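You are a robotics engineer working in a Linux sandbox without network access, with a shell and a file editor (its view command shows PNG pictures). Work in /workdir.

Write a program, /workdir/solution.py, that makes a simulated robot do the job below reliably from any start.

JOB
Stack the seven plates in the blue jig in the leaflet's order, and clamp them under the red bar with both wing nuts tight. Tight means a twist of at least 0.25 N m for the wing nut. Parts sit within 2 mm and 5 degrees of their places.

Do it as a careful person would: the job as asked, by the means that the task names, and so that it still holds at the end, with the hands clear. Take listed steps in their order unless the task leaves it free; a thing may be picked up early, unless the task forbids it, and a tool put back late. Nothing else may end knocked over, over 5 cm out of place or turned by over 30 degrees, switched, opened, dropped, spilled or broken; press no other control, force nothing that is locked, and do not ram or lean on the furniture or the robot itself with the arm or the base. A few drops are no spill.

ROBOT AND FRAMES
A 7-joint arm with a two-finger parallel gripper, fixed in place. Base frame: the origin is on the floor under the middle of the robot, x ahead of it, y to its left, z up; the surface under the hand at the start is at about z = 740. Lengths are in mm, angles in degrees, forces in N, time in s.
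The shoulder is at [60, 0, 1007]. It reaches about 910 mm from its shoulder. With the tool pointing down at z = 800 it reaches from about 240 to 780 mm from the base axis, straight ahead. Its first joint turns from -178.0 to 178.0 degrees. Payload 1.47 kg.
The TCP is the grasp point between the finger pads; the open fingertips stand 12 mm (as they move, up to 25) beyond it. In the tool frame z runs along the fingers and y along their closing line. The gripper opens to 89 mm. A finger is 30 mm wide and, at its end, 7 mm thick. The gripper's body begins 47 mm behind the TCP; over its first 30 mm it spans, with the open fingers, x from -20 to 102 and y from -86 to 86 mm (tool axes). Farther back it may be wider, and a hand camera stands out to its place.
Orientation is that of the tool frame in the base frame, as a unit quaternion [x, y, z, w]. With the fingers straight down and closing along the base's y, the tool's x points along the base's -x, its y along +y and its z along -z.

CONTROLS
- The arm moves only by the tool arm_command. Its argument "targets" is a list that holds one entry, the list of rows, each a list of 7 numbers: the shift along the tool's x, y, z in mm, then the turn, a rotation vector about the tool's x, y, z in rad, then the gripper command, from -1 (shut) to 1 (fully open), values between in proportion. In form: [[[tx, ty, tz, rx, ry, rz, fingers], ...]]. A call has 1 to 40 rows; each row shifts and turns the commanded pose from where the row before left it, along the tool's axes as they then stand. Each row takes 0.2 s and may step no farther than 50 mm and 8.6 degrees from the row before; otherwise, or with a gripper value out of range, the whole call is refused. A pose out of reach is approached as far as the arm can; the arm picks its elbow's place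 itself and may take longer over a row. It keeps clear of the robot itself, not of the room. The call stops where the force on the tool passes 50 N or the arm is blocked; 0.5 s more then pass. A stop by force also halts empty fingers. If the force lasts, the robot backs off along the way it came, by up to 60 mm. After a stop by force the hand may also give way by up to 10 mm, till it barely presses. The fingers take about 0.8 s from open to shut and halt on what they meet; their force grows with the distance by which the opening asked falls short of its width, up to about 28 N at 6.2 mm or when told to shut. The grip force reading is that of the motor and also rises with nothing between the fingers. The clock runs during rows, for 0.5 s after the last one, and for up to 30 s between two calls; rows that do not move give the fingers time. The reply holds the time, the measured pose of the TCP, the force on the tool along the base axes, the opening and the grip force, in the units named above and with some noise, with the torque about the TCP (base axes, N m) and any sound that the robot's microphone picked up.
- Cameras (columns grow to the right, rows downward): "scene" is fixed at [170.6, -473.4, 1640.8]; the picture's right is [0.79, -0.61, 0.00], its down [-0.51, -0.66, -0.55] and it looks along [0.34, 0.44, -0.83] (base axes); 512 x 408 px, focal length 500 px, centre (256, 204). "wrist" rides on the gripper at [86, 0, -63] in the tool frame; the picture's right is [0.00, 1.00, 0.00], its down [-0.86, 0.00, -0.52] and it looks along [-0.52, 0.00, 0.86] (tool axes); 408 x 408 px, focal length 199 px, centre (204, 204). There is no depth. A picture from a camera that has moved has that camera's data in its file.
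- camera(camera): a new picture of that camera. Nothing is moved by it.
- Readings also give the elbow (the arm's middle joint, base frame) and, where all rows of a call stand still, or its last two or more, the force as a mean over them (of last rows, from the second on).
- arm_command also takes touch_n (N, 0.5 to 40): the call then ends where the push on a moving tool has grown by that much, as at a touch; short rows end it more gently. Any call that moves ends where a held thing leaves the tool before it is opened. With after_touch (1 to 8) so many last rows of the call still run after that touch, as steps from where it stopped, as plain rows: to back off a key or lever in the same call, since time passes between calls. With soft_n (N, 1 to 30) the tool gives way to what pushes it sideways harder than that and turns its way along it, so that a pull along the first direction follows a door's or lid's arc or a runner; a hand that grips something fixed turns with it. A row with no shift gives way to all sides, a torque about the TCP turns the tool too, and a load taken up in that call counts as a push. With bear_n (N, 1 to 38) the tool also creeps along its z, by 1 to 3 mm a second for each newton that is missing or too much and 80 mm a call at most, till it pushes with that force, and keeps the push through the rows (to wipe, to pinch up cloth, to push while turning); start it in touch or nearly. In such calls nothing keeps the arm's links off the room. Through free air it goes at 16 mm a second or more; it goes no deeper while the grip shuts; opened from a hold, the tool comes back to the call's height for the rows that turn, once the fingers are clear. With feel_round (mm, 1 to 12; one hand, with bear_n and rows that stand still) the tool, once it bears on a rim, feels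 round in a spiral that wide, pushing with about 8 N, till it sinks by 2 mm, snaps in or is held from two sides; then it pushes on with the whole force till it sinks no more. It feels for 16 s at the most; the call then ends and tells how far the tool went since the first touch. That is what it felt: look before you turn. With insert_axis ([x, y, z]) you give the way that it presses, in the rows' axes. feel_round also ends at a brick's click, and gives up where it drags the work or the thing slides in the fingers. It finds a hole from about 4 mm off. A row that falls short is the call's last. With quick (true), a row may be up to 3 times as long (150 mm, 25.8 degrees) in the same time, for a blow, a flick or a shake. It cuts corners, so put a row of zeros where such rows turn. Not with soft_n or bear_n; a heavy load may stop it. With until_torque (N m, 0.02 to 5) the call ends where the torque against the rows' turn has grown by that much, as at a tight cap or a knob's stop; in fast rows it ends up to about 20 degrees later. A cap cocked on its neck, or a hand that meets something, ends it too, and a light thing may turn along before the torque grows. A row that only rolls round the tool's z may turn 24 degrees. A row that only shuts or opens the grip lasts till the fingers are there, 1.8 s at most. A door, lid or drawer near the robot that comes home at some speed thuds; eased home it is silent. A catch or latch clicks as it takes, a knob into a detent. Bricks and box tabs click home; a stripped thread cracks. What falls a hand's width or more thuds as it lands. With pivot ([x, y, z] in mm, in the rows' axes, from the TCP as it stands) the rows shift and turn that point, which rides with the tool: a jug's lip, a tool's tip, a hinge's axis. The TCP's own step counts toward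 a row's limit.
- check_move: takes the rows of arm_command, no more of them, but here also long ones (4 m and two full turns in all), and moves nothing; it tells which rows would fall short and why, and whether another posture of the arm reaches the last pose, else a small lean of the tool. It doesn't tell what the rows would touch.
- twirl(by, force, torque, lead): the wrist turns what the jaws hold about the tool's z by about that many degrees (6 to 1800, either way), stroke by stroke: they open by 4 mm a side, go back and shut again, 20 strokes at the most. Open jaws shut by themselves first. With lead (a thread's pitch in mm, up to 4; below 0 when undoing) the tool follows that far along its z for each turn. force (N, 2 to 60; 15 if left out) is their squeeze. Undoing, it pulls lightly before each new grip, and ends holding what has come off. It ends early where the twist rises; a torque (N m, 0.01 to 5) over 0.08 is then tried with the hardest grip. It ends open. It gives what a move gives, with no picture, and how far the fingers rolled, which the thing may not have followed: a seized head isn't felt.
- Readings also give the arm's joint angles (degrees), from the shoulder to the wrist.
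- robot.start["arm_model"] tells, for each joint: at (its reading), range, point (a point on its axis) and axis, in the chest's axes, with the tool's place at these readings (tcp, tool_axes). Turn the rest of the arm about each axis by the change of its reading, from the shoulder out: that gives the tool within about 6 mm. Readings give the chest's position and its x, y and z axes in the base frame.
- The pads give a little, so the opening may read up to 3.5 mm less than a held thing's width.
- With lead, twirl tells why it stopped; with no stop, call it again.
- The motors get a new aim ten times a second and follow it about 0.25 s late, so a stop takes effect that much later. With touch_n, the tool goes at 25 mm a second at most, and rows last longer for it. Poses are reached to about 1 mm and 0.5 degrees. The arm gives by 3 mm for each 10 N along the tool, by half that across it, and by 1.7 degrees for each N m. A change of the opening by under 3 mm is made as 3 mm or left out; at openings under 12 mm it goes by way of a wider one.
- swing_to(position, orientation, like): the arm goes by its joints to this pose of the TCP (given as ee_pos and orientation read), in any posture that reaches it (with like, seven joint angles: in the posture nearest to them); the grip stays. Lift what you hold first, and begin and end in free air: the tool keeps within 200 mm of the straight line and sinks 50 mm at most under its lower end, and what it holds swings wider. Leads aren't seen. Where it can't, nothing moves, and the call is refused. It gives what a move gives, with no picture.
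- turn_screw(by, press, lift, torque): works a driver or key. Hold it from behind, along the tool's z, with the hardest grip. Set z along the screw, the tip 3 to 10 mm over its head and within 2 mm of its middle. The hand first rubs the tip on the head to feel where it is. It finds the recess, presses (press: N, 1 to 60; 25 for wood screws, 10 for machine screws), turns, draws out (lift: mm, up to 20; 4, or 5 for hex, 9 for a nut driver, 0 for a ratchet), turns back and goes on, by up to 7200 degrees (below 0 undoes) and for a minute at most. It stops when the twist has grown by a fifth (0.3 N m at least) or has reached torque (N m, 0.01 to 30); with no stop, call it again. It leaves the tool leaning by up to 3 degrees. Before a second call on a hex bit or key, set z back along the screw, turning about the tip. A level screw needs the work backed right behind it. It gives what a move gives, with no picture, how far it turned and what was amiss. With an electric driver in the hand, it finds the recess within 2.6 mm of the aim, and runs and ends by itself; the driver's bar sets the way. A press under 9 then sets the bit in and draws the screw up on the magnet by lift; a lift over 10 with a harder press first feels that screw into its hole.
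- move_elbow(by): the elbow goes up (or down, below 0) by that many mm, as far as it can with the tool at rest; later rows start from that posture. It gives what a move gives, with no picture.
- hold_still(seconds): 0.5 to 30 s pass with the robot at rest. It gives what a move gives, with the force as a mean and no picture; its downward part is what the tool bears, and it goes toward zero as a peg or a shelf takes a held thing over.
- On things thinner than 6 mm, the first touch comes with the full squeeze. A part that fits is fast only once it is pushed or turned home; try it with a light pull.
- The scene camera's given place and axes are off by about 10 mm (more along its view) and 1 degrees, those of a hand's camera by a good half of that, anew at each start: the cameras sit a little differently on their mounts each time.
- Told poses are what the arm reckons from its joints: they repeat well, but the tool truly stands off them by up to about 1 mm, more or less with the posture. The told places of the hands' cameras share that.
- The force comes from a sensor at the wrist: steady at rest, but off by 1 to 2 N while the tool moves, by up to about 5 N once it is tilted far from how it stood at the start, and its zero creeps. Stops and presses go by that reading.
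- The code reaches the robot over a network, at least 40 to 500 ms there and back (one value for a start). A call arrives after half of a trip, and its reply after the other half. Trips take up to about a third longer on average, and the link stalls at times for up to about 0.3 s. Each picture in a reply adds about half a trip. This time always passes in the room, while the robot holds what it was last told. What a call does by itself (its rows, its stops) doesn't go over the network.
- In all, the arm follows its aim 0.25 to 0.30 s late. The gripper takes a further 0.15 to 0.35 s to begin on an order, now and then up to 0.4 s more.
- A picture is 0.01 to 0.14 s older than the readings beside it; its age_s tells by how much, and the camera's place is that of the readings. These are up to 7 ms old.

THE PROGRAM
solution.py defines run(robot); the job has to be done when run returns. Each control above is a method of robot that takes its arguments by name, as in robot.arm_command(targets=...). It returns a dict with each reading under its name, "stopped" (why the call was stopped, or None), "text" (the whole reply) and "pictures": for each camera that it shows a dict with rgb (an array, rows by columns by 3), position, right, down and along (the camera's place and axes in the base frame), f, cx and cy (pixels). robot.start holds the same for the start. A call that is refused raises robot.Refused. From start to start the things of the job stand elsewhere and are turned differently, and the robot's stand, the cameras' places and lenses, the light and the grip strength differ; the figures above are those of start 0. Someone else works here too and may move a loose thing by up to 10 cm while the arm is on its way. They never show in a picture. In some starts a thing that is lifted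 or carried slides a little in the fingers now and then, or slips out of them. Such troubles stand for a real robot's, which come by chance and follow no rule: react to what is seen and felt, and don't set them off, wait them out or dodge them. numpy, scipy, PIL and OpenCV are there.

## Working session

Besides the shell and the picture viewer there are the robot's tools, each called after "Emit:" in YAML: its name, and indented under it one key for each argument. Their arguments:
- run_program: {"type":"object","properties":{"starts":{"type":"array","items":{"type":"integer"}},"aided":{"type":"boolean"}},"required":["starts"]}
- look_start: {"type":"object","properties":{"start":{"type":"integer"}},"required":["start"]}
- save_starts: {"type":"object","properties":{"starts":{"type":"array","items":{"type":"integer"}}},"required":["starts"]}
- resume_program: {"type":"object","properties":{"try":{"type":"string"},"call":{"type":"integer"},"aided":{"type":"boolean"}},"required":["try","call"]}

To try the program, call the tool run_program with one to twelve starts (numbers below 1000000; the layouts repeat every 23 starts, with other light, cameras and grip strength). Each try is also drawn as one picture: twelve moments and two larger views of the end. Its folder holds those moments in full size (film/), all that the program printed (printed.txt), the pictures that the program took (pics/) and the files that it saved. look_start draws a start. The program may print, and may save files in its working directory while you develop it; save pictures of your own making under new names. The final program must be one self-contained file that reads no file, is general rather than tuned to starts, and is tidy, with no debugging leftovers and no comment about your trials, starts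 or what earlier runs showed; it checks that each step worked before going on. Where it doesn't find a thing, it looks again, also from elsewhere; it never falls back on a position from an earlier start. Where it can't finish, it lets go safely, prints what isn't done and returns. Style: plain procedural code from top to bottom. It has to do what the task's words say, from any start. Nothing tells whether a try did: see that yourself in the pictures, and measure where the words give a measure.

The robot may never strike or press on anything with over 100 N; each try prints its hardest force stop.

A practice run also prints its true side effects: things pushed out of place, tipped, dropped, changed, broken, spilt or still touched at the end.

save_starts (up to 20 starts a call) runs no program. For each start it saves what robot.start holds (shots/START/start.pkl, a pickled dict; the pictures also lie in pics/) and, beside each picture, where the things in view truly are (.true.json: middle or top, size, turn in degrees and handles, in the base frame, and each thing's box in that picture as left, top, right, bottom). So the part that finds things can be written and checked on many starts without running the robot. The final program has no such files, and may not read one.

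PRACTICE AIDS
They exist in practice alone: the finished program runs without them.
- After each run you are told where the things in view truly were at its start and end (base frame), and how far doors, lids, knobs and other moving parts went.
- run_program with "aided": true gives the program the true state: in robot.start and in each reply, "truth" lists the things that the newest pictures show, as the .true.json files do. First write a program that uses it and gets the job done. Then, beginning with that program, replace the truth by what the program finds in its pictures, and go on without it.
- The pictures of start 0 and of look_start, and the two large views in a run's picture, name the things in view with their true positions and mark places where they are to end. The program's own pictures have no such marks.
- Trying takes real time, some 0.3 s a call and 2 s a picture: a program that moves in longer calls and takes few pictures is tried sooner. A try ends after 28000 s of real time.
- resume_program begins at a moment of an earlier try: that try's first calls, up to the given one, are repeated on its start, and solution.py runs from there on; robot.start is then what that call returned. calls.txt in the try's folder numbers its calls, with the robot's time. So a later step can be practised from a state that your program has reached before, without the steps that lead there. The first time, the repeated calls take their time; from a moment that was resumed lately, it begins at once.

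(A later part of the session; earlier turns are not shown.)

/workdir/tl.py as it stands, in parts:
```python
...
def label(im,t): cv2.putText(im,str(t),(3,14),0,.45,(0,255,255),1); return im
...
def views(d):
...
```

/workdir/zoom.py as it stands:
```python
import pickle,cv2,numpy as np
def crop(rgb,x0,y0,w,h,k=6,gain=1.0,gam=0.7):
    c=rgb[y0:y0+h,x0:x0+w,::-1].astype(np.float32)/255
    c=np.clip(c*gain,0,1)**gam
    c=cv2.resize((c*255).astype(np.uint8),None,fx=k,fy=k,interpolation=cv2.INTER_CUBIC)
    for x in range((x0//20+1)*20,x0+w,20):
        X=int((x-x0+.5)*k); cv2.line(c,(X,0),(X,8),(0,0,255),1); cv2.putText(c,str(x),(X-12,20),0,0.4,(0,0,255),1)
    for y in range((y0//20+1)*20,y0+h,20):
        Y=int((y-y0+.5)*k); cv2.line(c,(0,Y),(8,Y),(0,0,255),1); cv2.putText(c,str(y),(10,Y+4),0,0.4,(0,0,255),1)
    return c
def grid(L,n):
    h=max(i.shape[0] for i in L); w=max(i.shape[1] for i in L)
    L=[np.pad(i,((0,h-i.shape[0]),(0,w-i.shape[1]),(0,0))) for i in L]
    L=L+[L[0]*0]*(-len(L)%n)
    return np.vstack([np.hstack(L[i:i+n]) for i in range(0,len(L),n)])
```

Emit:
run_program:
  starts: [0,1,2,3,4,5,6,7,8,9,10,11]

```text
start 0: the program ran to its end; ended at 377 s after 200 calls; force stops 0; side effects: none; picture: runs/019_start0/film.png
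truly, at the start (base frame, mm): thick black plate middle [490.0, 120.0, 758.0], turned 4.0 degrees; copper plate middle [507.0, -202.0, 756.0], turned 13.0 degrees; bright plate middle [481.0, 239.0, 756.0], turned 4.0 degrees; blued plate middle [533.0, -319.0, 757.0], turned 13.0 degrees; bright plate middle [494.0, 60.0, 756.0], turned 4.0 degrees; copper plate middle [486.0, 179.0, 756.0], turned 4.0 degrees; thick black plate middle [520.0, -261.0, 758.0], turned 13.0 degrees; clamp bar middle [546.0, -378.0, 759.0], turned 13.0 degrees; wing nut middle [459.0, -39.0, 750.0], turned 155.0 degrees; wing nut middle [461.0, -108.0, 750.0], turned 28.0 degrees; plate rest middle [488.0, 150.0, 747.0], turned -86.0 degrees
truly, at the end (base frame, mm): thick black plate middle [605.0, 11.0, 768.0], turned 90.0 degrees; copper plate middle [507.0, -202.0, 756.0], turned 13.0 degrees; bright plate middle [481.0, 239.0, 756.0], turned 4.0 degrees; blued plate middle [605.0, 10.0, 785.0], turned 90.0 degrees; bright plate middle [605.0, 10.0, 779.0], turned 90.0 degrees; thick black plate middle [520.0, -261.0, 758.0], turned 13.0 degrees; clamp bar middle [546.0, -378.0, 759.0], turned 13.0 degrees; wing nut middle [459.0, -39.0, 750.0], turned 155.0 degrees; wing nut middle [461.0, -108.0, 750.0], turned 28.0 degrees; leaflet middle [780.0, -2.0, 873.0], turned -87.0 degrees; plate rest middle [488.0, 150.0, 747.0], turned -86.0 degrees; plate rest middle [526.0, -290.0, 747.0], turned -77.0 degrees
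95 DROP black [80.0, 83.9, 139.5]
98 lower_in a move was cut short
255 DROP copper [0.7, 0.8, 60.6]
258 lower_in the copper plate has slipped out of the fingers
309 DROP bright [-4.8, 0.0, 82.7]
312 lower_in the bright plate has slipped out of the fingers
354 DROP blued [0.1, -0.6, 91.1]
358 lower_in a move was cut short
Traceback (most recent call last):
  File "solution.py", line 1342, in run
    try: _run(robot)
         ~~~~^^^^^^^
  File "solution.py", line 1278, in run
    insist(stack, name, seat)
    ~~~~~~^^^^^^^^^^^^^^^^^^^
  File "solution.py", line 1238, in insist
    return step(*arguments)
  File "solution.py", line 1369, in stack
    if len(now.todo)<7: raise ValueError('test over')
                        ^^^^^^^^^^^^^^^^^^^^^^^^^^^^^
ValueError: test over

end 377 real 437

start 1: the program ran to its end; ended at 352 s after 189 calls; force stops 0; side effects: none; picture: runs/019_start1/film.png
truly, at the start (base frame, mm): thick black plate middle [701.0, 191.0, 758.0], turned -14.0 degrees; copper plate middle [677.0, -256.0, 756.0], turned 10.0 degrees; bright plate middle [729.0, 308.0, 756.0], turned -14.0 degrees; blued plate middle [699.0, -374.0, 757.0], turned 10.0 degrees; bright plate middle [687.0, 133.0, 756.0], turned -14.0 degrees; copper plate middle [715.0, 250.0, 756.0], turned -14.0 degrees; thick black plate middle [688.0, -315.0, 758.0], turned 10.0 degrees; clamp bar middle [710.0, -433.0, 759.0], turned 10.0 degrees; wing nut middle [761.0, -7.0, 750.0], turned -128.0 degrees; wing nut middle [574.0, 28.0, 750.0], turned 139.0 degrees
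truly, at the end (base frame, mm): thick black plate middle [655.0, -40.0, 768.0], turned 90.0 degrees; bright plate middle [729.0, 308.0, 756.0], turned -14.0 degrees; blued plate middle [655.0, -40.0, 785.0], turned 90.0 degrees; bright plate middle [655.0, -40.0, 779.0], turned 90.0 degrees; copper plate middle [715.0, 250.0, 756.0], turned -14.0 degrees; thick black plate middle [688.0, -315.0, 758.0], turned 10.0 degrees; clamp bar middle [710.0, -433.0, 759.0], turned 10.0 degrees; wing nut middle [761.0, -7.0, 750.0], turned -128.0 degrees; wing nut middle [574.0, 28.0, 750.0], turned 139.0 degrees; leaflet middle [901.0, -60.0, 873.0], turned -91.0 degrees; plate rest middle [708.0, 221.0, 747.0], turned -104.0 degrees; plate rest middle [693.0, -344.0, 747.0], turned -80.0 degrees
96 DROP black [0.8, 0.1, 86.4]
99 lower_in the black plate has slipped out of the fingers
144 DROP copper [1.0, -0.2, 53.6]
147 lower_in the copper plate has slipped out of the fingers
194 DROP bright [0.2, -0.2, 57.8]
198 lower_in the bright plate has slipped out of the fingers
232 DROP blued [-335.7, -38.8, 61.6]
235 take a move was cut short
Traceback (most recent call last):
  File "solution.py", line 1342, in run
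    try: _run(robot)
         ~~~~^^^^^^^
  File "solution.py", line 1278, in run
    insist(stack, name, seat)
    ~~~~~~^^^^^^^^^^^^^^^^^^^
  File "solution.py", line 1238, in insist
    return step(*arguments)
  File "solution.py", line 1369, in stack
    if len(now.todo)<7: raise ValueError('test over')
                        ^^^^^^^^^^^^^^^^^^^^^^^^^^^^^
ValueError: test over

end 352 real 415

start 2: the program ran to its end; ended at 739 s after 344 calls; force stops 0; side effects: none; picture: runs/019_start2/film.png
truly, at the start (base frame, mm): thick black plate middle [657.0, 290.0, 758.0], turned 2.0 degrees; copper plate middle [634.0, -186.0, 756.0], turned -12.0 degrees; bright plate middle [653.0, 410.0, 756.0], turned 2.0 degrees; blued plate middle [609.0, -303.0, 757.0], turned -12.0 degrees; bright plate middle [659.0, 230.0, 756.0], turned 2.0 degrees; copper plate middle [655.0, 350.0, 756.0], turned 2.0 degrees; thick black plate middle [621.0, -245.0, 758.0], turned -12.0 degrees; clamp bar middle [596.0, -362.0, 759.0], turned -12.0 degrees; wing nut middle [557.0, 216.0, 750.0], turned 95.0 degrees; wing nut middle [523.0, -58.0, 750.0], turned -112.0 degrees; plate rest middle [615.0, -274.0, 747.0], turned -102.0 degrees
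truly, at the end (base frame, mm): thick black plate middle [657.0, 290.0, 758.0], turned 2.0 degrees; bright plate middle [653.0, 410.0, 756.0], turned 2.0 degrees; blued plate middle [655.0, 11.0, 785.0], turned 90.0 degrees; bright plate middle [655.0, 11.0, 779.0], turned 90.0 degrees; copper plate middle [655.0, 350.0, 756.0], turned 2.0 degrees; thick black plate middle [655.0, 10.0, 768.0], turned 90.0 degrees; clamp bar middle [596.0, -362.0, 759.0], turned -12.0 degrees; wing nut middle [557.0, 216.0, 750.0], turned 95.0 degrees; wing nut middle [523.0, -58.0, 750.0], turned -112.0 degrees; leaflet middle [878.0, 112.0, 873.0], turned -83.0 degrees; plate rest middle [615.0, -274.0, 747.0], turned -102.0 degrees; plate rest middle [656.0, 320.0, 747.0], turned -88.0 degrees
109 DROP black [1.2, -0.2, 62.3]
112 lower_in the black plate has slipped out of the fingers
166 DROP copper [1.2, 0.2, 60.2]
169 lower_in the copper plate has slipped out of the fingers
211 DROP bright [-0.4, -0.4, 125.7]
214 lower_in a move was cut short
304 take the fingers met something over the bright plate
406 take the fingers met something over the bright plate
602 DROP blued [-242.4, 35.9, 139.7]
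605 lower_in a move was cut short
Traceback (most recent call last):
  File "solution.py", line 1342, in run
    try: _run(robot)
         ~~~~^^^^^^^
  File "solution.py", line 1278, in run
    insist(stack, name, seat)
    ~~~~~~^^^^^^^^^^^^^^^^^^^
  File "solution.py", line 1238, in insist
    return step(*arguments)
  File "solution.py", line 1369, in stack
    if len(now.todo)<7: raise ValueError('test over')
                        ^^^^^^^^^^^^^^^^^^^^^^^^^^^^^
ValueError: test over

end 739 real 801

start 3: the program ran to its end; ended at 653 s after 270 calls; force stops 0; side effects: none; picture: runs/019_start3/film.png
truly, at the start (base frame, mm): thick black plate middle [751.0, 138.0, 758.0], turned -15.0 degrees; copper plate middle [630.0, -270.0, 756.0], turned 0.0 degrees; bright plate middle [781.0, 254.0, 756.0], turned -15.0 degrees; blued plate middle [631.0, -390.0, 757.0], turned 0.0 degrees; bright plate middle [735.0, 80.0, 756.0], turned -15.0 degrees; copper plate middle [766.0, 196.0, 756.0], turned -15.0 degrees; thick black plate middle [630.0, -330.0, 758.0], turned 0.0 degrees; clamp bar middle [631.0, -450.0, 759.0], turned 0.0 degrees; wing nut middle [532.0, -357.0, 750.0], turned 33.0 degrees; wing nut middle [498.0, -44.0, 750.0], turned -89.0 degrees
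truly, at the end (base frame, mm): thick black plate middle [751.0, 138.0, 758.0], turned -15.0 degrees; copper plate middle [638.0, -275.0, 756.0], turned -4.0 degrees; bright plate middle [781.0, 254.0, 756.0], turned -15.0 degrees; blued plate middle [631.0, -390.0, 757.0], turned 0.0 degrees; bright plate middle [735.0, 80.0, 756.0], turned -15.0 degrees; copper plate middle [766.0, 196.0, 756.0], turned -15.0 degrees; thick black plate middle [641.0, -218.0, 744.0], turned -13.0 degrees; clamp bar middle [631.0, -450.0, 759.0], turned 0.0 degrees; wing nut middle [532.0, -357.0, 750.0], turned 33.0 degrees; wing nut middle [498.0, -44.0, 750.0], turned -89.0 degrees; plate rest middle [631.0, -360.0, 747.0], turned -90.0 degrees; leaflet middle [954.0, -122.0, 873.0], turned -88.0 degrees
99 DROP black [-100.3, 9.6, 139.1]
102 lower_in a move was cut short
202 take the fingers met something over the black plate
304 take the fingers met something over the black plate
431 take the fingers met something over the black plate
535 take the fingers met something over the black plate
646 take the fingers met something over the black plate
Stopped, because the fingers met something over the black plate. Not done: fitting a black plate, fitting a copper plate, fitting a bright plate, fitting a blued plate, fitting a bright plate, fitting a copper plate, fitting a black plate, fitting a red bar, fitting a wing nut, fitting a wing nut, tightening the nuts.
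end 652 real 752

start 4: the program ran to its end; ended at 478 s after 246 calls; force stops 0; side effects: none; picture: runs/019_start4/film.png
truly, at the start (base frame, mm): thick black plate middle [604.0, 141.0, 758.0], turned 23.0 degrees; copper plate middle [463.0, -345.0, 756.0], turned 32.0 degrees; bright plate middle [557.0, 251.0, 756.0], turned 23.0 degrees; blued plate middle [526.0, -446.0, 757.0], turned 32.0 degrees; bright plate middle [627.0, 86.0, 756.0], turned 23.0 degrees; copper plate middle [581.0, 196.0, 756.0], turned 23.0 degrees; thick black plate middle [494.0, -396.0, 758.0], turned 32.0 degrees; clamp bar middle [558.0, -497.0, 759.0], turned 32.0 degrees; wing nut middle [444.0, -212.0, 750.0], turned 76.0 degrees; wing nut middle [756.0, -144.0, 750.0], turned -137.0 degrees; plate rest middle [592.0, 168.0, 747.0], turned -67.0 degrees
truly, at the end (base frame, mm): copper plate middle [463.0, -345.0, 756.0], turned 29.0 degrees; blued plate middle [605.0, -140.0, 785.0], turned 90.0 degrees; clamp bar middle [558.0, -497.0, 759.0], turned 32.0 degrees; wing nut middle [444.0, -212.0, 750.0], turned 76.0 degrees; wing nut middle [756.0, -144.0, 750.0], turned -137.0 degrees; leaflet middle [903.0, -215.0, 873.0], turned -88.0 degrees; plate rest middle [510.0, -421.0, 747.0], turned -58.0 degrees; plate rest middle [592.0, 168.0, 747.0], turned -67.0 degrees
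131 DROP black [-255.6, 110.6, 63.4]
134 take a move was cut short
270 DROP copper [-154.1, 107.3, 140.3]
273 lower_in a move was cut short
416 DROP bright [-0.8, 0.0, 88.8]
420 lower_in a move was cut short
465 DROP blued [-0.7, -0.8, 66.3]
Traceback (most recent call last):
  File "solution.py", line 1342, in run
    try: _run(robot)
         ~~~~^^^^^^^
  File "solution.py", line 1278, in run
    insist(stack, name, seat)
    ~~~~~~^^^^^^^^^^^^^^^^^^^
  File "solution.py", line 1238, in insist
    return step(*arguments)
  File "solution.py", line 1369, in stack
    if len(now.todo)<7: raise ValueError('test over')
                        ^^^^^^^^^^^^^^^^^^^^^^^^^^^^^
ValueError: test over

end 478 real 587

start 5: the program ran to its end; ended at 728 s after 351 calls; force stops 0; side effects: none; picture: runs/019_start5/film.png
truly, at the start (base frame, mm): thick black plate middle [534.0, 151.0, 758.0], turned -10.0 degrees; copper plate middle [627.0, -248.0, 756.0], turned -4.0 degrees; bright plate middle [555.0, 269.0, 756.0], turned -10.0 degrees; blued plate middle [620.0, -368.0, 757.0], turned -4.0 degrees; bright plate middle [523.0, 92.0, 756.0], turned -10.0 degrees; copper plate middle [544.0, 210.0, 756.0], turned -10.0 degrees; thick black plate middle [623.0, -308.0, 758.0], turned -4.0 degrees; clamp bar middle [616.0, -428.0, 759.0], turned -4.0 degrees; wing nut middle [721.0, -44.0, 750.0], turned 145.0 degrees; wing nut middle [643.0, 27.0, 750.0], turned -38.0 degrees; plate rest middle [622.0, -338.0, 747.0], turned -94.0 degrees
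truly, at the end (base frame, mm): thick black plate middle [534.0, 151.0, 758.0], turned -10.0 degrees; bright plate middle [555.0, 269.0, 756.0], turned -10.0 degrees; blued plate middle [605.0, -89.0, 785.0], turned -90.0 degrees; copper plate middle [544.0, 210.0, 756.0], turned -10.0 degrees; thick black plate middle [605.0, -89.0, 768.0], turned 90.0 degrees; clamp bar middle [616.0, -428.0, 759.0], turned -4.0 degrees; wing nut middle [721.0, -44.0, 750.0], turned 145.0 degrees; wing nut middle [643.0, 27.0, 750.0], turned -38.0 degrees; plate rest middle [622.0, -338.0, 747.0], turned -94.0 degrees; plate rest middle [539.0, 181.0, 747.0], turned -100.0 degrees; leaflet middle [930.0, -18.0, 873.0], turned -88.0 degrees
95 DROP black [-109.4, -10.1, 140.4]
98 lower_in a move was cut short
308 DROP copper [-0.6, 0.3, 125.6]
311 lower_in a move was cut short
505 DROP bright [0.2, 0.1, 59.0]
508 lower_in the bright plate has slipped out of the fingers
546 DROP blued [0.7, 0.5, 126.1]
549 lower_in a move was cut short
Traceback (most recent call last):
  File "solution.py", line 1342, in run
    try: _run(robot)
         ~~~~^^^^^^^
  File "solution.py", line 1278, in run
    insist(stack, name, seat)
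    ~~~~~~^^^^^^^^^^^^^^^^^^^
  File "solution.py", line 1238, in insist
    return step(*arguments)
  File "solution.py", line 1369, in stack
    if len(now.todo)<7: raise ValueError('test over')
                        ^^^^^^^^^^^^^^^^^^^^^^^^^^^^^
ValueError: test over

end 728 real 833

start 6: the program ran to its end; ended at 423 s after 201 calls; force stops 0; side effects: none; picture: runs/019_start6/film.png
truly, at the start (base frame, mm): thick black plate middle [669.0, 27.0, 758.0], turned -15.0 degrees; copper plate middle [703.0, -306.0, 756.0], turned -26.0 degrees; bright plate middle [699.0, 143.0, 756.0], turned -15.0 degrees; blued plate middle [651.0, -414.0, 757.0], turned -26.0 degrees; bright plate middle [654.0, -31.0, 756.0], turned -15.0 degrees; copper plate middle [684.0, 85.0, 756.0], turned -15.0 degrees; thick black plate middle [677.0, -360.0, 758.0], turned -26.0 degrees; clamp bar middle [624.0, -468.0, 759.0], turned -26.0 degrees; wing nut middle [477.0, 38.0, 750.0], turned 4.0 degrees; wing nut middle [430.0, -328.0, 750.0], turned 140.0 degrees
truly, at the end (base frame, mm): blued plate middle [605.0, -190.0, 785.0], turned 90.0 degrees; clamp bar middle [624.0, -468.0, 759.0], turned -26.0 degrees; wing nut middle [477.0, 38.0, 750.0], turned 4.0 degrees; wing nut middle [430.0, -328.0, 750.0], turned 140.0 degrees; plate rest middle [664.0, -387.0, 747.0], turned -116.0 degrees; plate rest middle [676.0, 56.0, 747.0], turned -105.0 degrees; leaflet middle [888.0, -291.0, 873.0], turned -86.0 degrees
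118 DROP black [-2.0, -0.0, 94.0]
122 lower_in a move was cut short
177 DROP copper [-2.5, -0.2, 73.0]
180 lower_in the copper plate has slipped out of the fingers
223 DROP bright [35.2, -10.2, 140.1]
226 lower_in a move was cut short
399 DROP blued [-2.6, -0.7, 88.6]
402 lower_in a move was cut short
Traceback (most recent call last):
  File "solution.py", line 1342, in run
    try: _run(robot)
         ~~~~^^^^^^^
  File "solution.py", line 1278, in run
    insist(stack, name, seat)
    ~~~~~~^^^^^^^^^^^^^^^^^^^
  File "solution.py", line 1238, in insist
    return step(*arguments)
  File "solution.py", line 1369, in stack
    if len(now.todo)<7: raise ValueError('test over')
                        ^^^^^^^^^^^^^^^^^^^^^^^^^^^^^
ValueError: test over

end 423 real 448

start 7: the program ran to its end; ended at 483 s after 211 calls; force stops 0; side effects: none; picture: runs/019_start7/film.png
truly, at the start (base frame, mm): thick black plate middle [683.0, 187.0, 758.0], turned -9.0 degrees; copper plate middle [721.0, -247.0, 756.0], turned -18.0 degrees; bright plate middle [702.0, 306.0, 756.0], turned -9.0 degrees; blued plate middle [683.0, -361.0, 757.0], turned -18.0 degrees; bright plate middle [674.0, 128.0, 756.0], turned -9.0 degrees; copper plate middle [693.0, 247.0, 756.0], turned -9.0 degrees; thick black plate middle [702.0, -304.0, 758.0], turned -18.0 degrees; clamp bar middle [664.0, -418.0, 759.0], turned -18.0 degrees; wing nut middle [546.0, 167.0, 750.0], turned -54.0 degrees; wing nut middle [518.0, 49.0, 750.0], turned -90.0 degrees
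truly, at the end (base frame, mm): thick black plate middle [683.0, 187.0, 758.0], turned -9.0 degrees; bright plate middle [702.0, 306.0, 756.0], turned -9.0 degrees; blued plate middle [655.0, -90.0, 785.0], turned 90.0 degrees; copper plate middle [693.0, 247.0, 756.0], turned -9.0 degrees; thick black plate middle [655.0, -90.0, 768.0], turned 90.0 degrees; clamp bar middle [664.0, -418.0, 759.0], turned -18.0 degrees; wing nut middle [546.0, 167.0, 750.0], turned -54.0 degrees; wing nut middle [518.0, 49.0, 750.0], turned -90.0 degrees; plate rest middle [692.0, -332.0, 747.0], turned -108.0 degrees; leaflet middle [937.0, 19.0, 873.0], turned -77.0 degrees; plate rest middle [688.0, 217.0, 747.0], turned -99.0 degrees
115 DROP black [0.5, 0.1, 131.3]
119 lower_in a move was cut short
353 DROP copper [0.3, -0.2, 67.0]
357 lower_in the copper plate has slipped out of the fingers
415 DROP bright [-0.7, -1.0, 57.3]
418 lower_in the bright plate has slipped out of the fingers
Traceback (most recent call last):
  File "solution.py", line 1342, in run
    try: _run(robot)
         ~~~~^^^^^^^
  File "solution.py", line 1278, in run
    insist(stack, name, seat)
    ~~~~~~^^^^^^^^^^^^^^^^^^^
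  File "solution.py", line 1238, in insist
    return step(*arguments)
  File "solution.py", line 1369, in stack
    if len(now.todo)<7: raise ValueError('test over')
                        ^^^^^^^^^^^^^^^^^^^^^^^^^^^^^
ValueError: test over

end 483 real 553

start 8: the program ran to its end; ended at 651 s after 291 calls; force stops 0; side effects: none; picture: runs/019_start8/film.png
truly, at the start (base frame, mm): thick black plate middle [653.0, 181.0, 758.0], turned -26.0 degrees; copper plate middle [710.0, -288.0, 756.0], turned -4.0 degrees; bright plate middle [705.0, 289.0, 756.0], turned -26.0 degrees; blued plate middle [703.0, -408.0, 757.0], turned -4.0 degrees; bright plate middle [626.0, 127.0, 756.0], turned -26.0 degrees; copper plate middle [679.0, 235.0, 756.0], turned -26.0 degrees; thick black plate middle [707.0, -348.0, 758.0], turned -4.0 degrees; clamp bar middle [699.0, -468.0, 759.0], turned -4.0 degrees; wing nut middle [744.0, 0.0, 750.0], turned 70.0 degrees; wing nut middle [742.0, -162.0, 750.0], turned 40.0 degrees; plate rest middle [666.0, 208.0, 747.0], turned -116.0 degrees
truly, at the end (base frame, mm): thick black plate middle [653.0, 181.0, 758.0], turned -26.0 degrees; copper plate middle [685.0, -207.0, 742.0], turned -1.0 degrees; bright plate middle [705.0, 289.0, 756.0], turned -26.0 degrees; blued plate middle [703.0, -408.0, 757.0], turned -4.0 degrees; bright plate middle [626.0, 127.0, 756.0], turned -26.0 degrees; copper plate middle [679.0, 235.0, 756.0], turned -26.0 degrees; thick black plate middle [655.0, -90.0, 768.0], turned 90.0 degrees; clamp bar middle [699.0, -468.0, 759.0], turned -4.0 degrees; wing nut middle [744.0, 0.0, 750.0], turned 70.0 degrees; wing nut middle [742.0, -162.0, 750.0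], turned 39.0 degrees; plate rest middle [705.0, -378.0, 747.0], turned -94.0 degrees; leaflet middle [904.0, -82.0, 873.0], turned -95.0 degrees
97 DROP black [-3.8, -0.7, 73.3]
100 lower_in the black plate has slipped out of the fingers
137 DROP copper [-65.3, -17.7, 140.4]
140 lower_in a move was cut short
232 take the fingers met something over the copper plate
334 take the fingers met something over the copper plate
434 take the fingers met something over the copper plate
538 take the fingers met something over the copper plate
645 take the fingers met something over the copper plate
Stopped, because the fingers met something over the copper plate. Not done: fitting a copper plate, fitting a bright plate, fitting a blued plate, fitting a bright plate, fitting a copper plate, fitting a black plate, fitting a red bar, fitting a wing nut, fitting a wing nut, tightening the nuts.
end 651 real 739

start 9: the program ran to its end; ended at 266 s after 149 calls; force stops 0; side effects: none; picture: runs/019_start9/film.png
truly, at the start (base frame, mm): thick black plate middle [717.0, 144.0, 758.0], turned 4.0 degrees; copper plate middle [650.0, -292.0, 756.0], turned 9.0 degrees; bright plate middle [709.0, 264.0, 756.0], turned 4.0 degrees; blued plate middle [668.0, -411.0, 757.0], turned 9.0 degrees; bright plate middle [721.0, 84.0, 756.0], turned 4.0 degrees; copper plate middle [713.0, 204.0, 756.0], turned 4.0 degrees; thick black plate middle [659.0, -352.0, 758.0], turned 9.0 degrees; clamp bar middle [677.0, -470.0, 759.0], turned 9.0 degrees; wing nut middle [605.0, 108.0, 750.0], turned 156.0 degrees; wing nut middle [604.0, -94.0, 750.0], turned -31.0 degrees
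truly, at the end (base frame, mm): bright plate middle [709.0, 264.0, 756.0], turned 4.0 degrees; blued plate middle [705.0, -90.0, 785.0], turned 90.0 degrees; copper plate middle [713.0, 204.0, 756.0], turned 4.0 degrees; thick black plate middle [659.0, -352.0, 758.0], turned 9.0 degrees; clamp bar middle [677.0, -470.0, 759.0], turned 9.0 degrees; wing nut middle [605.0, 108.0, 750.0], turned 156.0 degrees; wing nut middle [604.0, -94.0, 750.0], turned -31.0 degrees; leaflet middle [930.0, -60.0, 873.0], turned -83.0 degrees; plate rest middle [715.0, 174.0, 747.0], turned -86.0 degrees; plate rest middle [664.0, -381.0, 747.0], turned -81.0 degrees
105 DROP black [1.2, -0.5, 62.5]
108 lower_in the black plate has slipped out of the fingers
156 DROP copper [-0.9, -0.4, 53.6]
159 lower_in the copper plate has slipped out of the fingers
208 DROP bright [0.7, 0.0, 81.9]
211 lower_in the bright plate has slipped out of the fingers
Traceback (most recent call last):
  File "solution.py", line 1342, in run
    try: _run(robot)
         ~~~~^^^^^^^
  File "solution.py", line 1278, in run
    insist(stack, name, seat)
    ~~~~~~^^^^^^^^^^^^^^^^^^^
  File "solution.py", line 1238, in insist
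    return step(*arguments)
  File "solution.py", line 1369, in stack
    if len(now.todo)<7: raise ValueError('test over')
                        ^^^^^^^^^^^^^^^^^^^^^^^^^^^^^
ValueError: test over

end 266 real 331

start 10: the program ran to its end; ended at 506 s after 250 calls; force stops 0; side effects: none; picture: runs/019_start10/film.png
truly, at the start (base frame, mm): thick black plate middle [579.0, 209.0, 758.0], turned 2.0 degrees; copper plate middle [554.0, -184.0, 756.0], turned 19.0 degrees; bright plate middle [574.0, 328.0, 756.0], turned 2.0 degrees; blued plate middle [593.0, -298.0, 757.0], turned 19.0 degrees; bright plate middle [581.0, 149.0, 756.0], turned 2.0 degrees; copper plate middle [576.0, 269.0, 756.0], turned 2.0 degrees; thick black plate middle [574.0, -241.0, 758.0], turned 19.0 degrees; clamp bar middle [613.0, -354.0, 759.0], turned 19.0 degrees; wing nut middle [542.0, -41.0, 750.0], turned 72.0 degrees; wing nut middle [471.0, -429.0, 750.0], turned 105.0 degrees; plate rest middle [577.0, 239.0, 747.0], turned -88.0 degrees
truly, at the end (base frame, mm): thick black plate middle [579.0, 209.0, 758.0], turned 2.0 degrees; bright plate middle [574.0, 328.0, 756.0], turned 2.0 degrees; blued plate middle [655.0, -40.0, 785.0], turned 90.0 degrees; copper plate middle [576.0, 269.0, 756.0], turned 2.0 degrees; clamp bar middle [613.0, -354.0, 759.0], turned 19.0 degrees; wing nut middle [524.0, -33.0, 750.0], turned 83.0 degrees; wing nut middle [471.0, -429.0, 750.0], turned 105.0 degrees; leaflet middle [865.0, -111.0, 873.0], turned -86.0 degrees; plate rest middle [583.0, -269.0, 747.0], turned -71.0 degrees; plate rest middle [577.0, 239.0, 747.0], turned -88.0 degrees
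97 DROP black [1.4, -0.1, 139.6]
100 lower_in a move was cut short
204 take the fingers met something over the black plate
390 DROP copper [-0.6, -0.1, 69.9]
393 lower_in the copper plate has slipped out of the fingers
432 DROP bright [0.1, 1.0, 127.9]
436 lower_in a move was cut short
483 DROP blued [-0.2, -0.2, 77.2]
486 lower_in the blued plate has slipped out of the fingers
Traceback (most recent call last):
  File "solution.py", line 1342, in run
    try: _run(robot)
         ~~~~^^^^^^^
  File "solution.py", line 1278, in run
    insist(stack, name, seat)
    ~~~~~~^^^^^^^^^^^^^^^^^^^
  File "solution.py", line 1238, in insist
    return step(*arguments)
  File "solution.py", line 1369, in stack
    if len(now.todo)<7: raise ValueError('test over')
                        ^^^^^^^^^^^^^^^^^^^^^^^^^^^^^
ValueError: test over

end 506 real 588

start 11: the program ran to its end; ended at 641 s after 325 calls; force stops 0; side effects: none; picture: runs/019_start11/film.png
truly, at the start (base frame, mm): thick black plate middle [718.0, 228.0, 758.0], turned 33.0 degrees; copper plate middle [714.0, -155.0, 756.0], turned 16.0 degrees; bright plate middle [653.0, 328.0, 756.0], turned 33.0 degrees; blued plate middle [747.0, -270.0, 757.0], turned 16.0 degrees; bright plate middle [751.0, 177.0, 756.0], turned 33.0 degrees; copper plate middle [686.0, 278.0, 756.0], turned 33.0 degrees; thick black plate middle [731.0, -212.0, 758.0], turned 16.0 degrees; clamp bar middle [764.0, -327.0, 759.0], turned 16.0 degrees; wing nut middle [376.0, 48.0, 750.0], turned -45.0 degrees; wing nut middle [492.0, 33.0, 750.0], turned 85.0 degrees
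truly, at the end (base frame, mm): blued plate middle [655.0, 11.0, 785.0], turned -90.0 degrees; copper plate middle [685.0, 278.0, 756.0], turned 33.0 degrees; thick black plate middle [731.0, -212.0, 758.0], turned 16.0 degrees; clamp bar middle [764.0, -327.0, 759.0], turned 16.0 degrees; wing nut middle [376.0, 48.0, 750.0], turned -45.0 degrees; wing nut middle [492.0, 33.0, 750.0], turned 85.0 degrees; plate rest middle [702.0, 253.0, 747.0], turned -57.0 degrees; leaflet middle [939.0, 52.0, 873.0], turned -84.0 degrees; plate rest middle [739.0, -241.0, 747.0], turned -74.0 degrees
89 DROP black [-0.3, 0.0, 139.8]
92 lower_in a move was cut short
299 DROP copper [1.1, -0.2, 91.1]
302 lower_in a move was cut short
336 DROP bright [149.4, -84.6, 139.5]
339 lower_in a move was cut short
470 DROP blued [-3.3, 0.4, 129.1]
473 lower_in a move was cut short
Traceback (most recent call last):
  File "solution.py", line 1342, in run
    try: _run(robot)
         ~~~~^^^^^^^
  File "solution.py", line 1278, in run
    insist(stack, name, seat)
    ~~~~~~^^^^^^^^^^^^^^^^^^^
  File "solution.py", line 1238, in insist
    return step(*arguments)
  File "solution.py", line 1369, in stack
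    if len(now.todo)<7: raise ValueError('test over')
                        ^^^^^^^^^^^^^^^^^^^^^^^^^^^^^
ValueError: test over

end 641 real 734
```

```bash
cd /workdir; cat > lq.sh <<'E'
#!/bin/bash
awk -v a=${2:-0} -v b=${3:-99999} '$1>=a && $1<=b' /workdir/runs/$1/log.txt | grep 'DROP\|< inspect\|< best_grasp\|! take\|! pick\|! set_aside\|! lower_in\|< check_place\|< fell\|< take \|stopped\|> sweep' | tr -d "'{}," | sed 's/np.float64//g; s/; the commanded.*//; s/twist: 0.0 //; s/rough: False //; s/twist: 0 //' | tr -s ' ' | cut -c1-${W:-130}
E
chmod +x lq.sh; ./lq.sh 019_start3 99 310; echo; ./lq.sh 019_start8 137 240; echo; ./lq.sh 019_start2 211 560;  echo; ./lq.sh 019_start10 97 350
cat > t30.py <<'E'
from tl import *
import sys,re
# t30.py run:time ... shows the last inspect views before that time with the fitted pose
ims=[]
for a in sys.argv[1:]:
    d,t=a.split(':'); t=float(t); W=views(d); L=open(f'runs/{d}/log.txt').read().split('\n')
    idx=[int(l.split()[3]) for l in L if '* view' in l and float(l.split()[0])<=t][-4:]
    for i in idx[1:]:
        v=W[i]; ims.append(label(cv2.resize((255*(v.rgb[40:300,74:334,::-1]/255)**.75).astype(np.uint8),(330,330),interpolation=cv2.INTER_CUBIC),f'{d} {v.t:.0f}'))
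cv2.imwrite('v/a.png',grid(ims,3))
E
python3 t30.py 019_start3:202 019_start8:232 019_start2:304
```

```text
 102.2 ! lower_in a move was cut short
 123.5 . 59 [655.5 -89.5 788.6 -90.2 0.2] F [-0.2 0.3 0.7] T [-0.03 0.04 0.01] o 0.0 j3 -16 j7 -106 stopped in row 16: the force o
 124.9 < fell_into_place False 
 124.9 > sweep 0
 182.7 < inspect None (0.8 [641.6 -217.3 740.7 -13.5 0.0] (1.0))
 182.7 < best_grasp cost: 30.0 width: 32 twist: 20.0 tool: [633.0 -218.2 767.8 -173.5 20.0] 
 196.4 < check_place True [0.81]
 196.4 < best_grasp cost: 34.0 width: 32 twist: 20.0 tool: [631.1 -218.3 767.9 -173.7 24.0] 
 201.6 . 92 [629.4 -219.3 773.4 -173.6 24.1] F [-0.1 -1.1 1.6] T [-0.06 0.0 -0.03] o 49.8 j3 15 j7 -50 stopped in row 7: the force
 201.6 ! take the fingers met something over the black plate
 228.0 < fell_into_place False 
 228.0 > sweep 0
 282.0 < inspect None (0.81 [641.7 -217.8 740.5 -13.1 0.0] (1.0))
 282.0 < best_grasp cost: 30.0 width: 32 twist: 20.0 tool: [633.1 -218.8 767.8 -173.1 20.0] 
 296.5 < check_place True [0.81]
 296.5 < best_grasp cost: 30.0 width: 32 twist: 20.0 tool: [632.8 -218.9 767.8 -173.3 20.0] 
 304.2 . 134 [631.2 -220.4 773.1 -173.5 20.0] F [0.0 -1.1 1.2] T [-0.04 -0.03 -0.01] o 49.8 j3 5 j7 -48 stopped in row 6: the forc
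 304.2 ! take the fingers met something over the black plate

 137.1 DROP copper [672.6 -155.8 880.4 -121.2 0.4]
 140.0 ! lower_in a move was cut short
 158.4 . 87 [654.8 -90.6 798.2 -90.2 0.3] F [-0.5 0.3 0.9] T [-0.02 -0.02 0.0] o 0.0 j3 -10 j7 -104 stopped in row 12: the force o
 159.6 < fell_into_place False 
 159.6 > sweep 0
 211.3 < inspect None (0.85 [685.0 -208.2 740.2 -1.1 0.0] (1.0))
 211.3 < best_grasp cost: 4.0 width: 32 tool: [686.7 -208.2 766.3 -1.1 4.0] 
 228.7 < check_place True [0.9]
 228.7 < best_grasp cost: 4.0 width: 32 tool: [686.9 -208.2 766.3 -1.0 3.9] 
 232.4 . 120 [687.9 -208.0 783.0 -0.7 4.0] F [-1.0 0.2 2.7] T [0.0 -0.01 0.01] o 49.6 j3 -28 j7 151 stopped in row 4: the force on
 232.4 ! take the fingers met something over the copper plate

 211.1 DROP bright [655.5 9.8 865.7 -89.8 0.3]
 214.5 ! lower_in a move was cut short
 225.2 . 113 [655.3 9.7 822.9 -90.3 0.1] F [-0.1 -0.2 -0.7] T [0.03 0.0 0.0] o 39.7 j3 -3 j7 -90 stopped in row 19: the force on t
 225.2 < fell_into_place False 
 225.2 > sweep 0
 281.1 < inspect None (0.91 [729.8 12.5 749.4 -134.9 11.7] (0.98))
 281.1 < best_grasp cost: 100.0 rough: True width: 32.39 tool: [730.3 12.4 767.1 -133.7 0.0] 
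 293.6 < check_place True [0.92]
 293.6 < best_grasp cost: 100.0 rough: True width: 32.39 tool: [730.3 12.4 767.1 -133.7 0.0] 
 303.9 . 149 [730.7 12.6 775.1 -133.7 0.1] F [0.4 -0.1 0.9] T [0.05 0.01 -0.01] o 49.9 j3 12 j7 -39 stopped in row 10: the force o
 303.9 ! take the fingers met something over the bright plate
 326.1 . 158 [655.6 9.8 801.7 -89.8 0.0] F [0.1 -0.3 0.4] T [0.04 0.02 0.0] o 0.0 j3 20 j7 -79 stopped in row 16: the force on the
 327.4 < fell_into_place False 
 327.4 > sweep 0
 388.5 < inspect None (0.91 [729.7 12.6 749.2 -135.0 12.3] (0.98))
 388.5 < best_grasp cost: 100.0 rough: True width: 32.38 tool: [730.3 12.5 766.9 -133.7 0.0] 
 399.9 < check_place True [0.92]
 399.9 < best_grasp cost: 100.0 rough: True width: 32.38 tool: [730.3 12.5 766.9 -133.7 0.0] 
 405.5 . 189 [730.7 12.3 774.9 -133.6 0.4] F [0.1 -0.2 0.1] T [0.04 0.01 0.0] o 49.6 j3 0 j7 -46 stopped in row 10: the force on t
 405.5 ! take the fingers met something over the bright plate
 427.2 . 198 [655.6 9.9 801.5 -90.3 0.1] F [-0.3 -0.5 1.2] T [0.06 0.02 0.0] o 0.0 j3 8 j7 -85 stopped in row 14: the force on the
 428.6 < fell_into_place False 
 428.6 > sweep 0
 481.0 < inspect None (0.91 [729.8 12.7 749.1 -135.0 11.9] (0.98))
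 481.0 < best_grasp cost: 100.0 rough: True width: 32.39 tool: [730.3 12.6 766.8 -133.8 0.0] 
 494.8 < check_place True [0.91]
 494.8 < best_grasp cost: 100.0 rough: True width: 32.39 tool: [730.3 12.6 766.8 -133.8 0.0] 
 505.7 < take None name: bright pose: [-0.4 -0.4 18.3 1.2 11.7]
 513.0 . 235 [495.5 69.4 766.6 -170.7 7.1] F [-0.3 -0.2 0.6] T [-0.04 0.02 0.0] o 32.0 j3 -22 j7 -12 stopped in row 15: the force 
 531.1 < inspect None (0.88 [496.9 70.7 740.1 -170.6 0.0] (1.0))
 531.1 < best_grasp cost: 0.0 width: 32 tool: [496.9 70.7 765.6 -170.6 0.0] 
 546.0 < check_place True [0.85]
 546.0 < best_grasp cost: 0.0 width: 32 tool: [497.1 70.5 765.6 -170.5 0.0] 
 555.7 < take None name: bright pose: [0.2 0.0 26.1 0.2 0.3]

 97.3 DROP black [654.9 -38.9 879.6 -89.8 0.5]
 100.5 ! lower_in a move was cut short
 121.4 < fell_into_place False 
 121.4 > sweep 0
 178.4 < inspect None (0.79 [566.6 -63.3 740.7 88.6 0.0] (1.0))
 178.4 < best_grasp cost: 0.0 width: 32 tool: [566.6 -63.3 765.6 88.6 0.0] 
 194.3 < check_place True [0.75]
 194.3 < best_grasp cost: 5.0 width: 32 twist: 10.0 tool: [566.8 -62.9 765.6 98.6 0.2] 
 203.5 . 98 [567.4 -63.1 774.3 98.3 0.1] F [1.2 -0.1 0.9] T [-0.02 0.18 0.02] o 50.0 j3 -12 j7 69 stopped in row 6: the force on t
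 203.5 ! take the fingers met something over the black plate
 229.4 . 107 [654.1 -40.8 788.3 -90.0 0.0] F [0.8 0.2 0.4] T [-0.04 0.14 0.01] o 0.0 j3 10 j7 -89 stopped in row 17: the force on 
 230.7 < fell_into_place False 
 230.7 > sweep 0
 282.5 < inspect None (0.8 [566.5 -63.3 741.0 88.7 0.0] (1.0))
 303.7 < inspect None (0.52 [538.3 -29.4 740.3 88.1 0.0] (1.0))
 303.7 < best_grasp cost: 10.0 width: 32 twist: 20.0 tool: [566.5 -63.3 765.8 108.7 0.0] 
 319.4 < check_place True [0.69]
 319.4 < best_grasp cost: 10.0 width: 32 twist: 20.0 tool: [566.8 -63.1 765.6 108.5 0.1] 
 331.0 < take None name: black pose: [0.3 0.0 25.9 -0.1 0.4]
```

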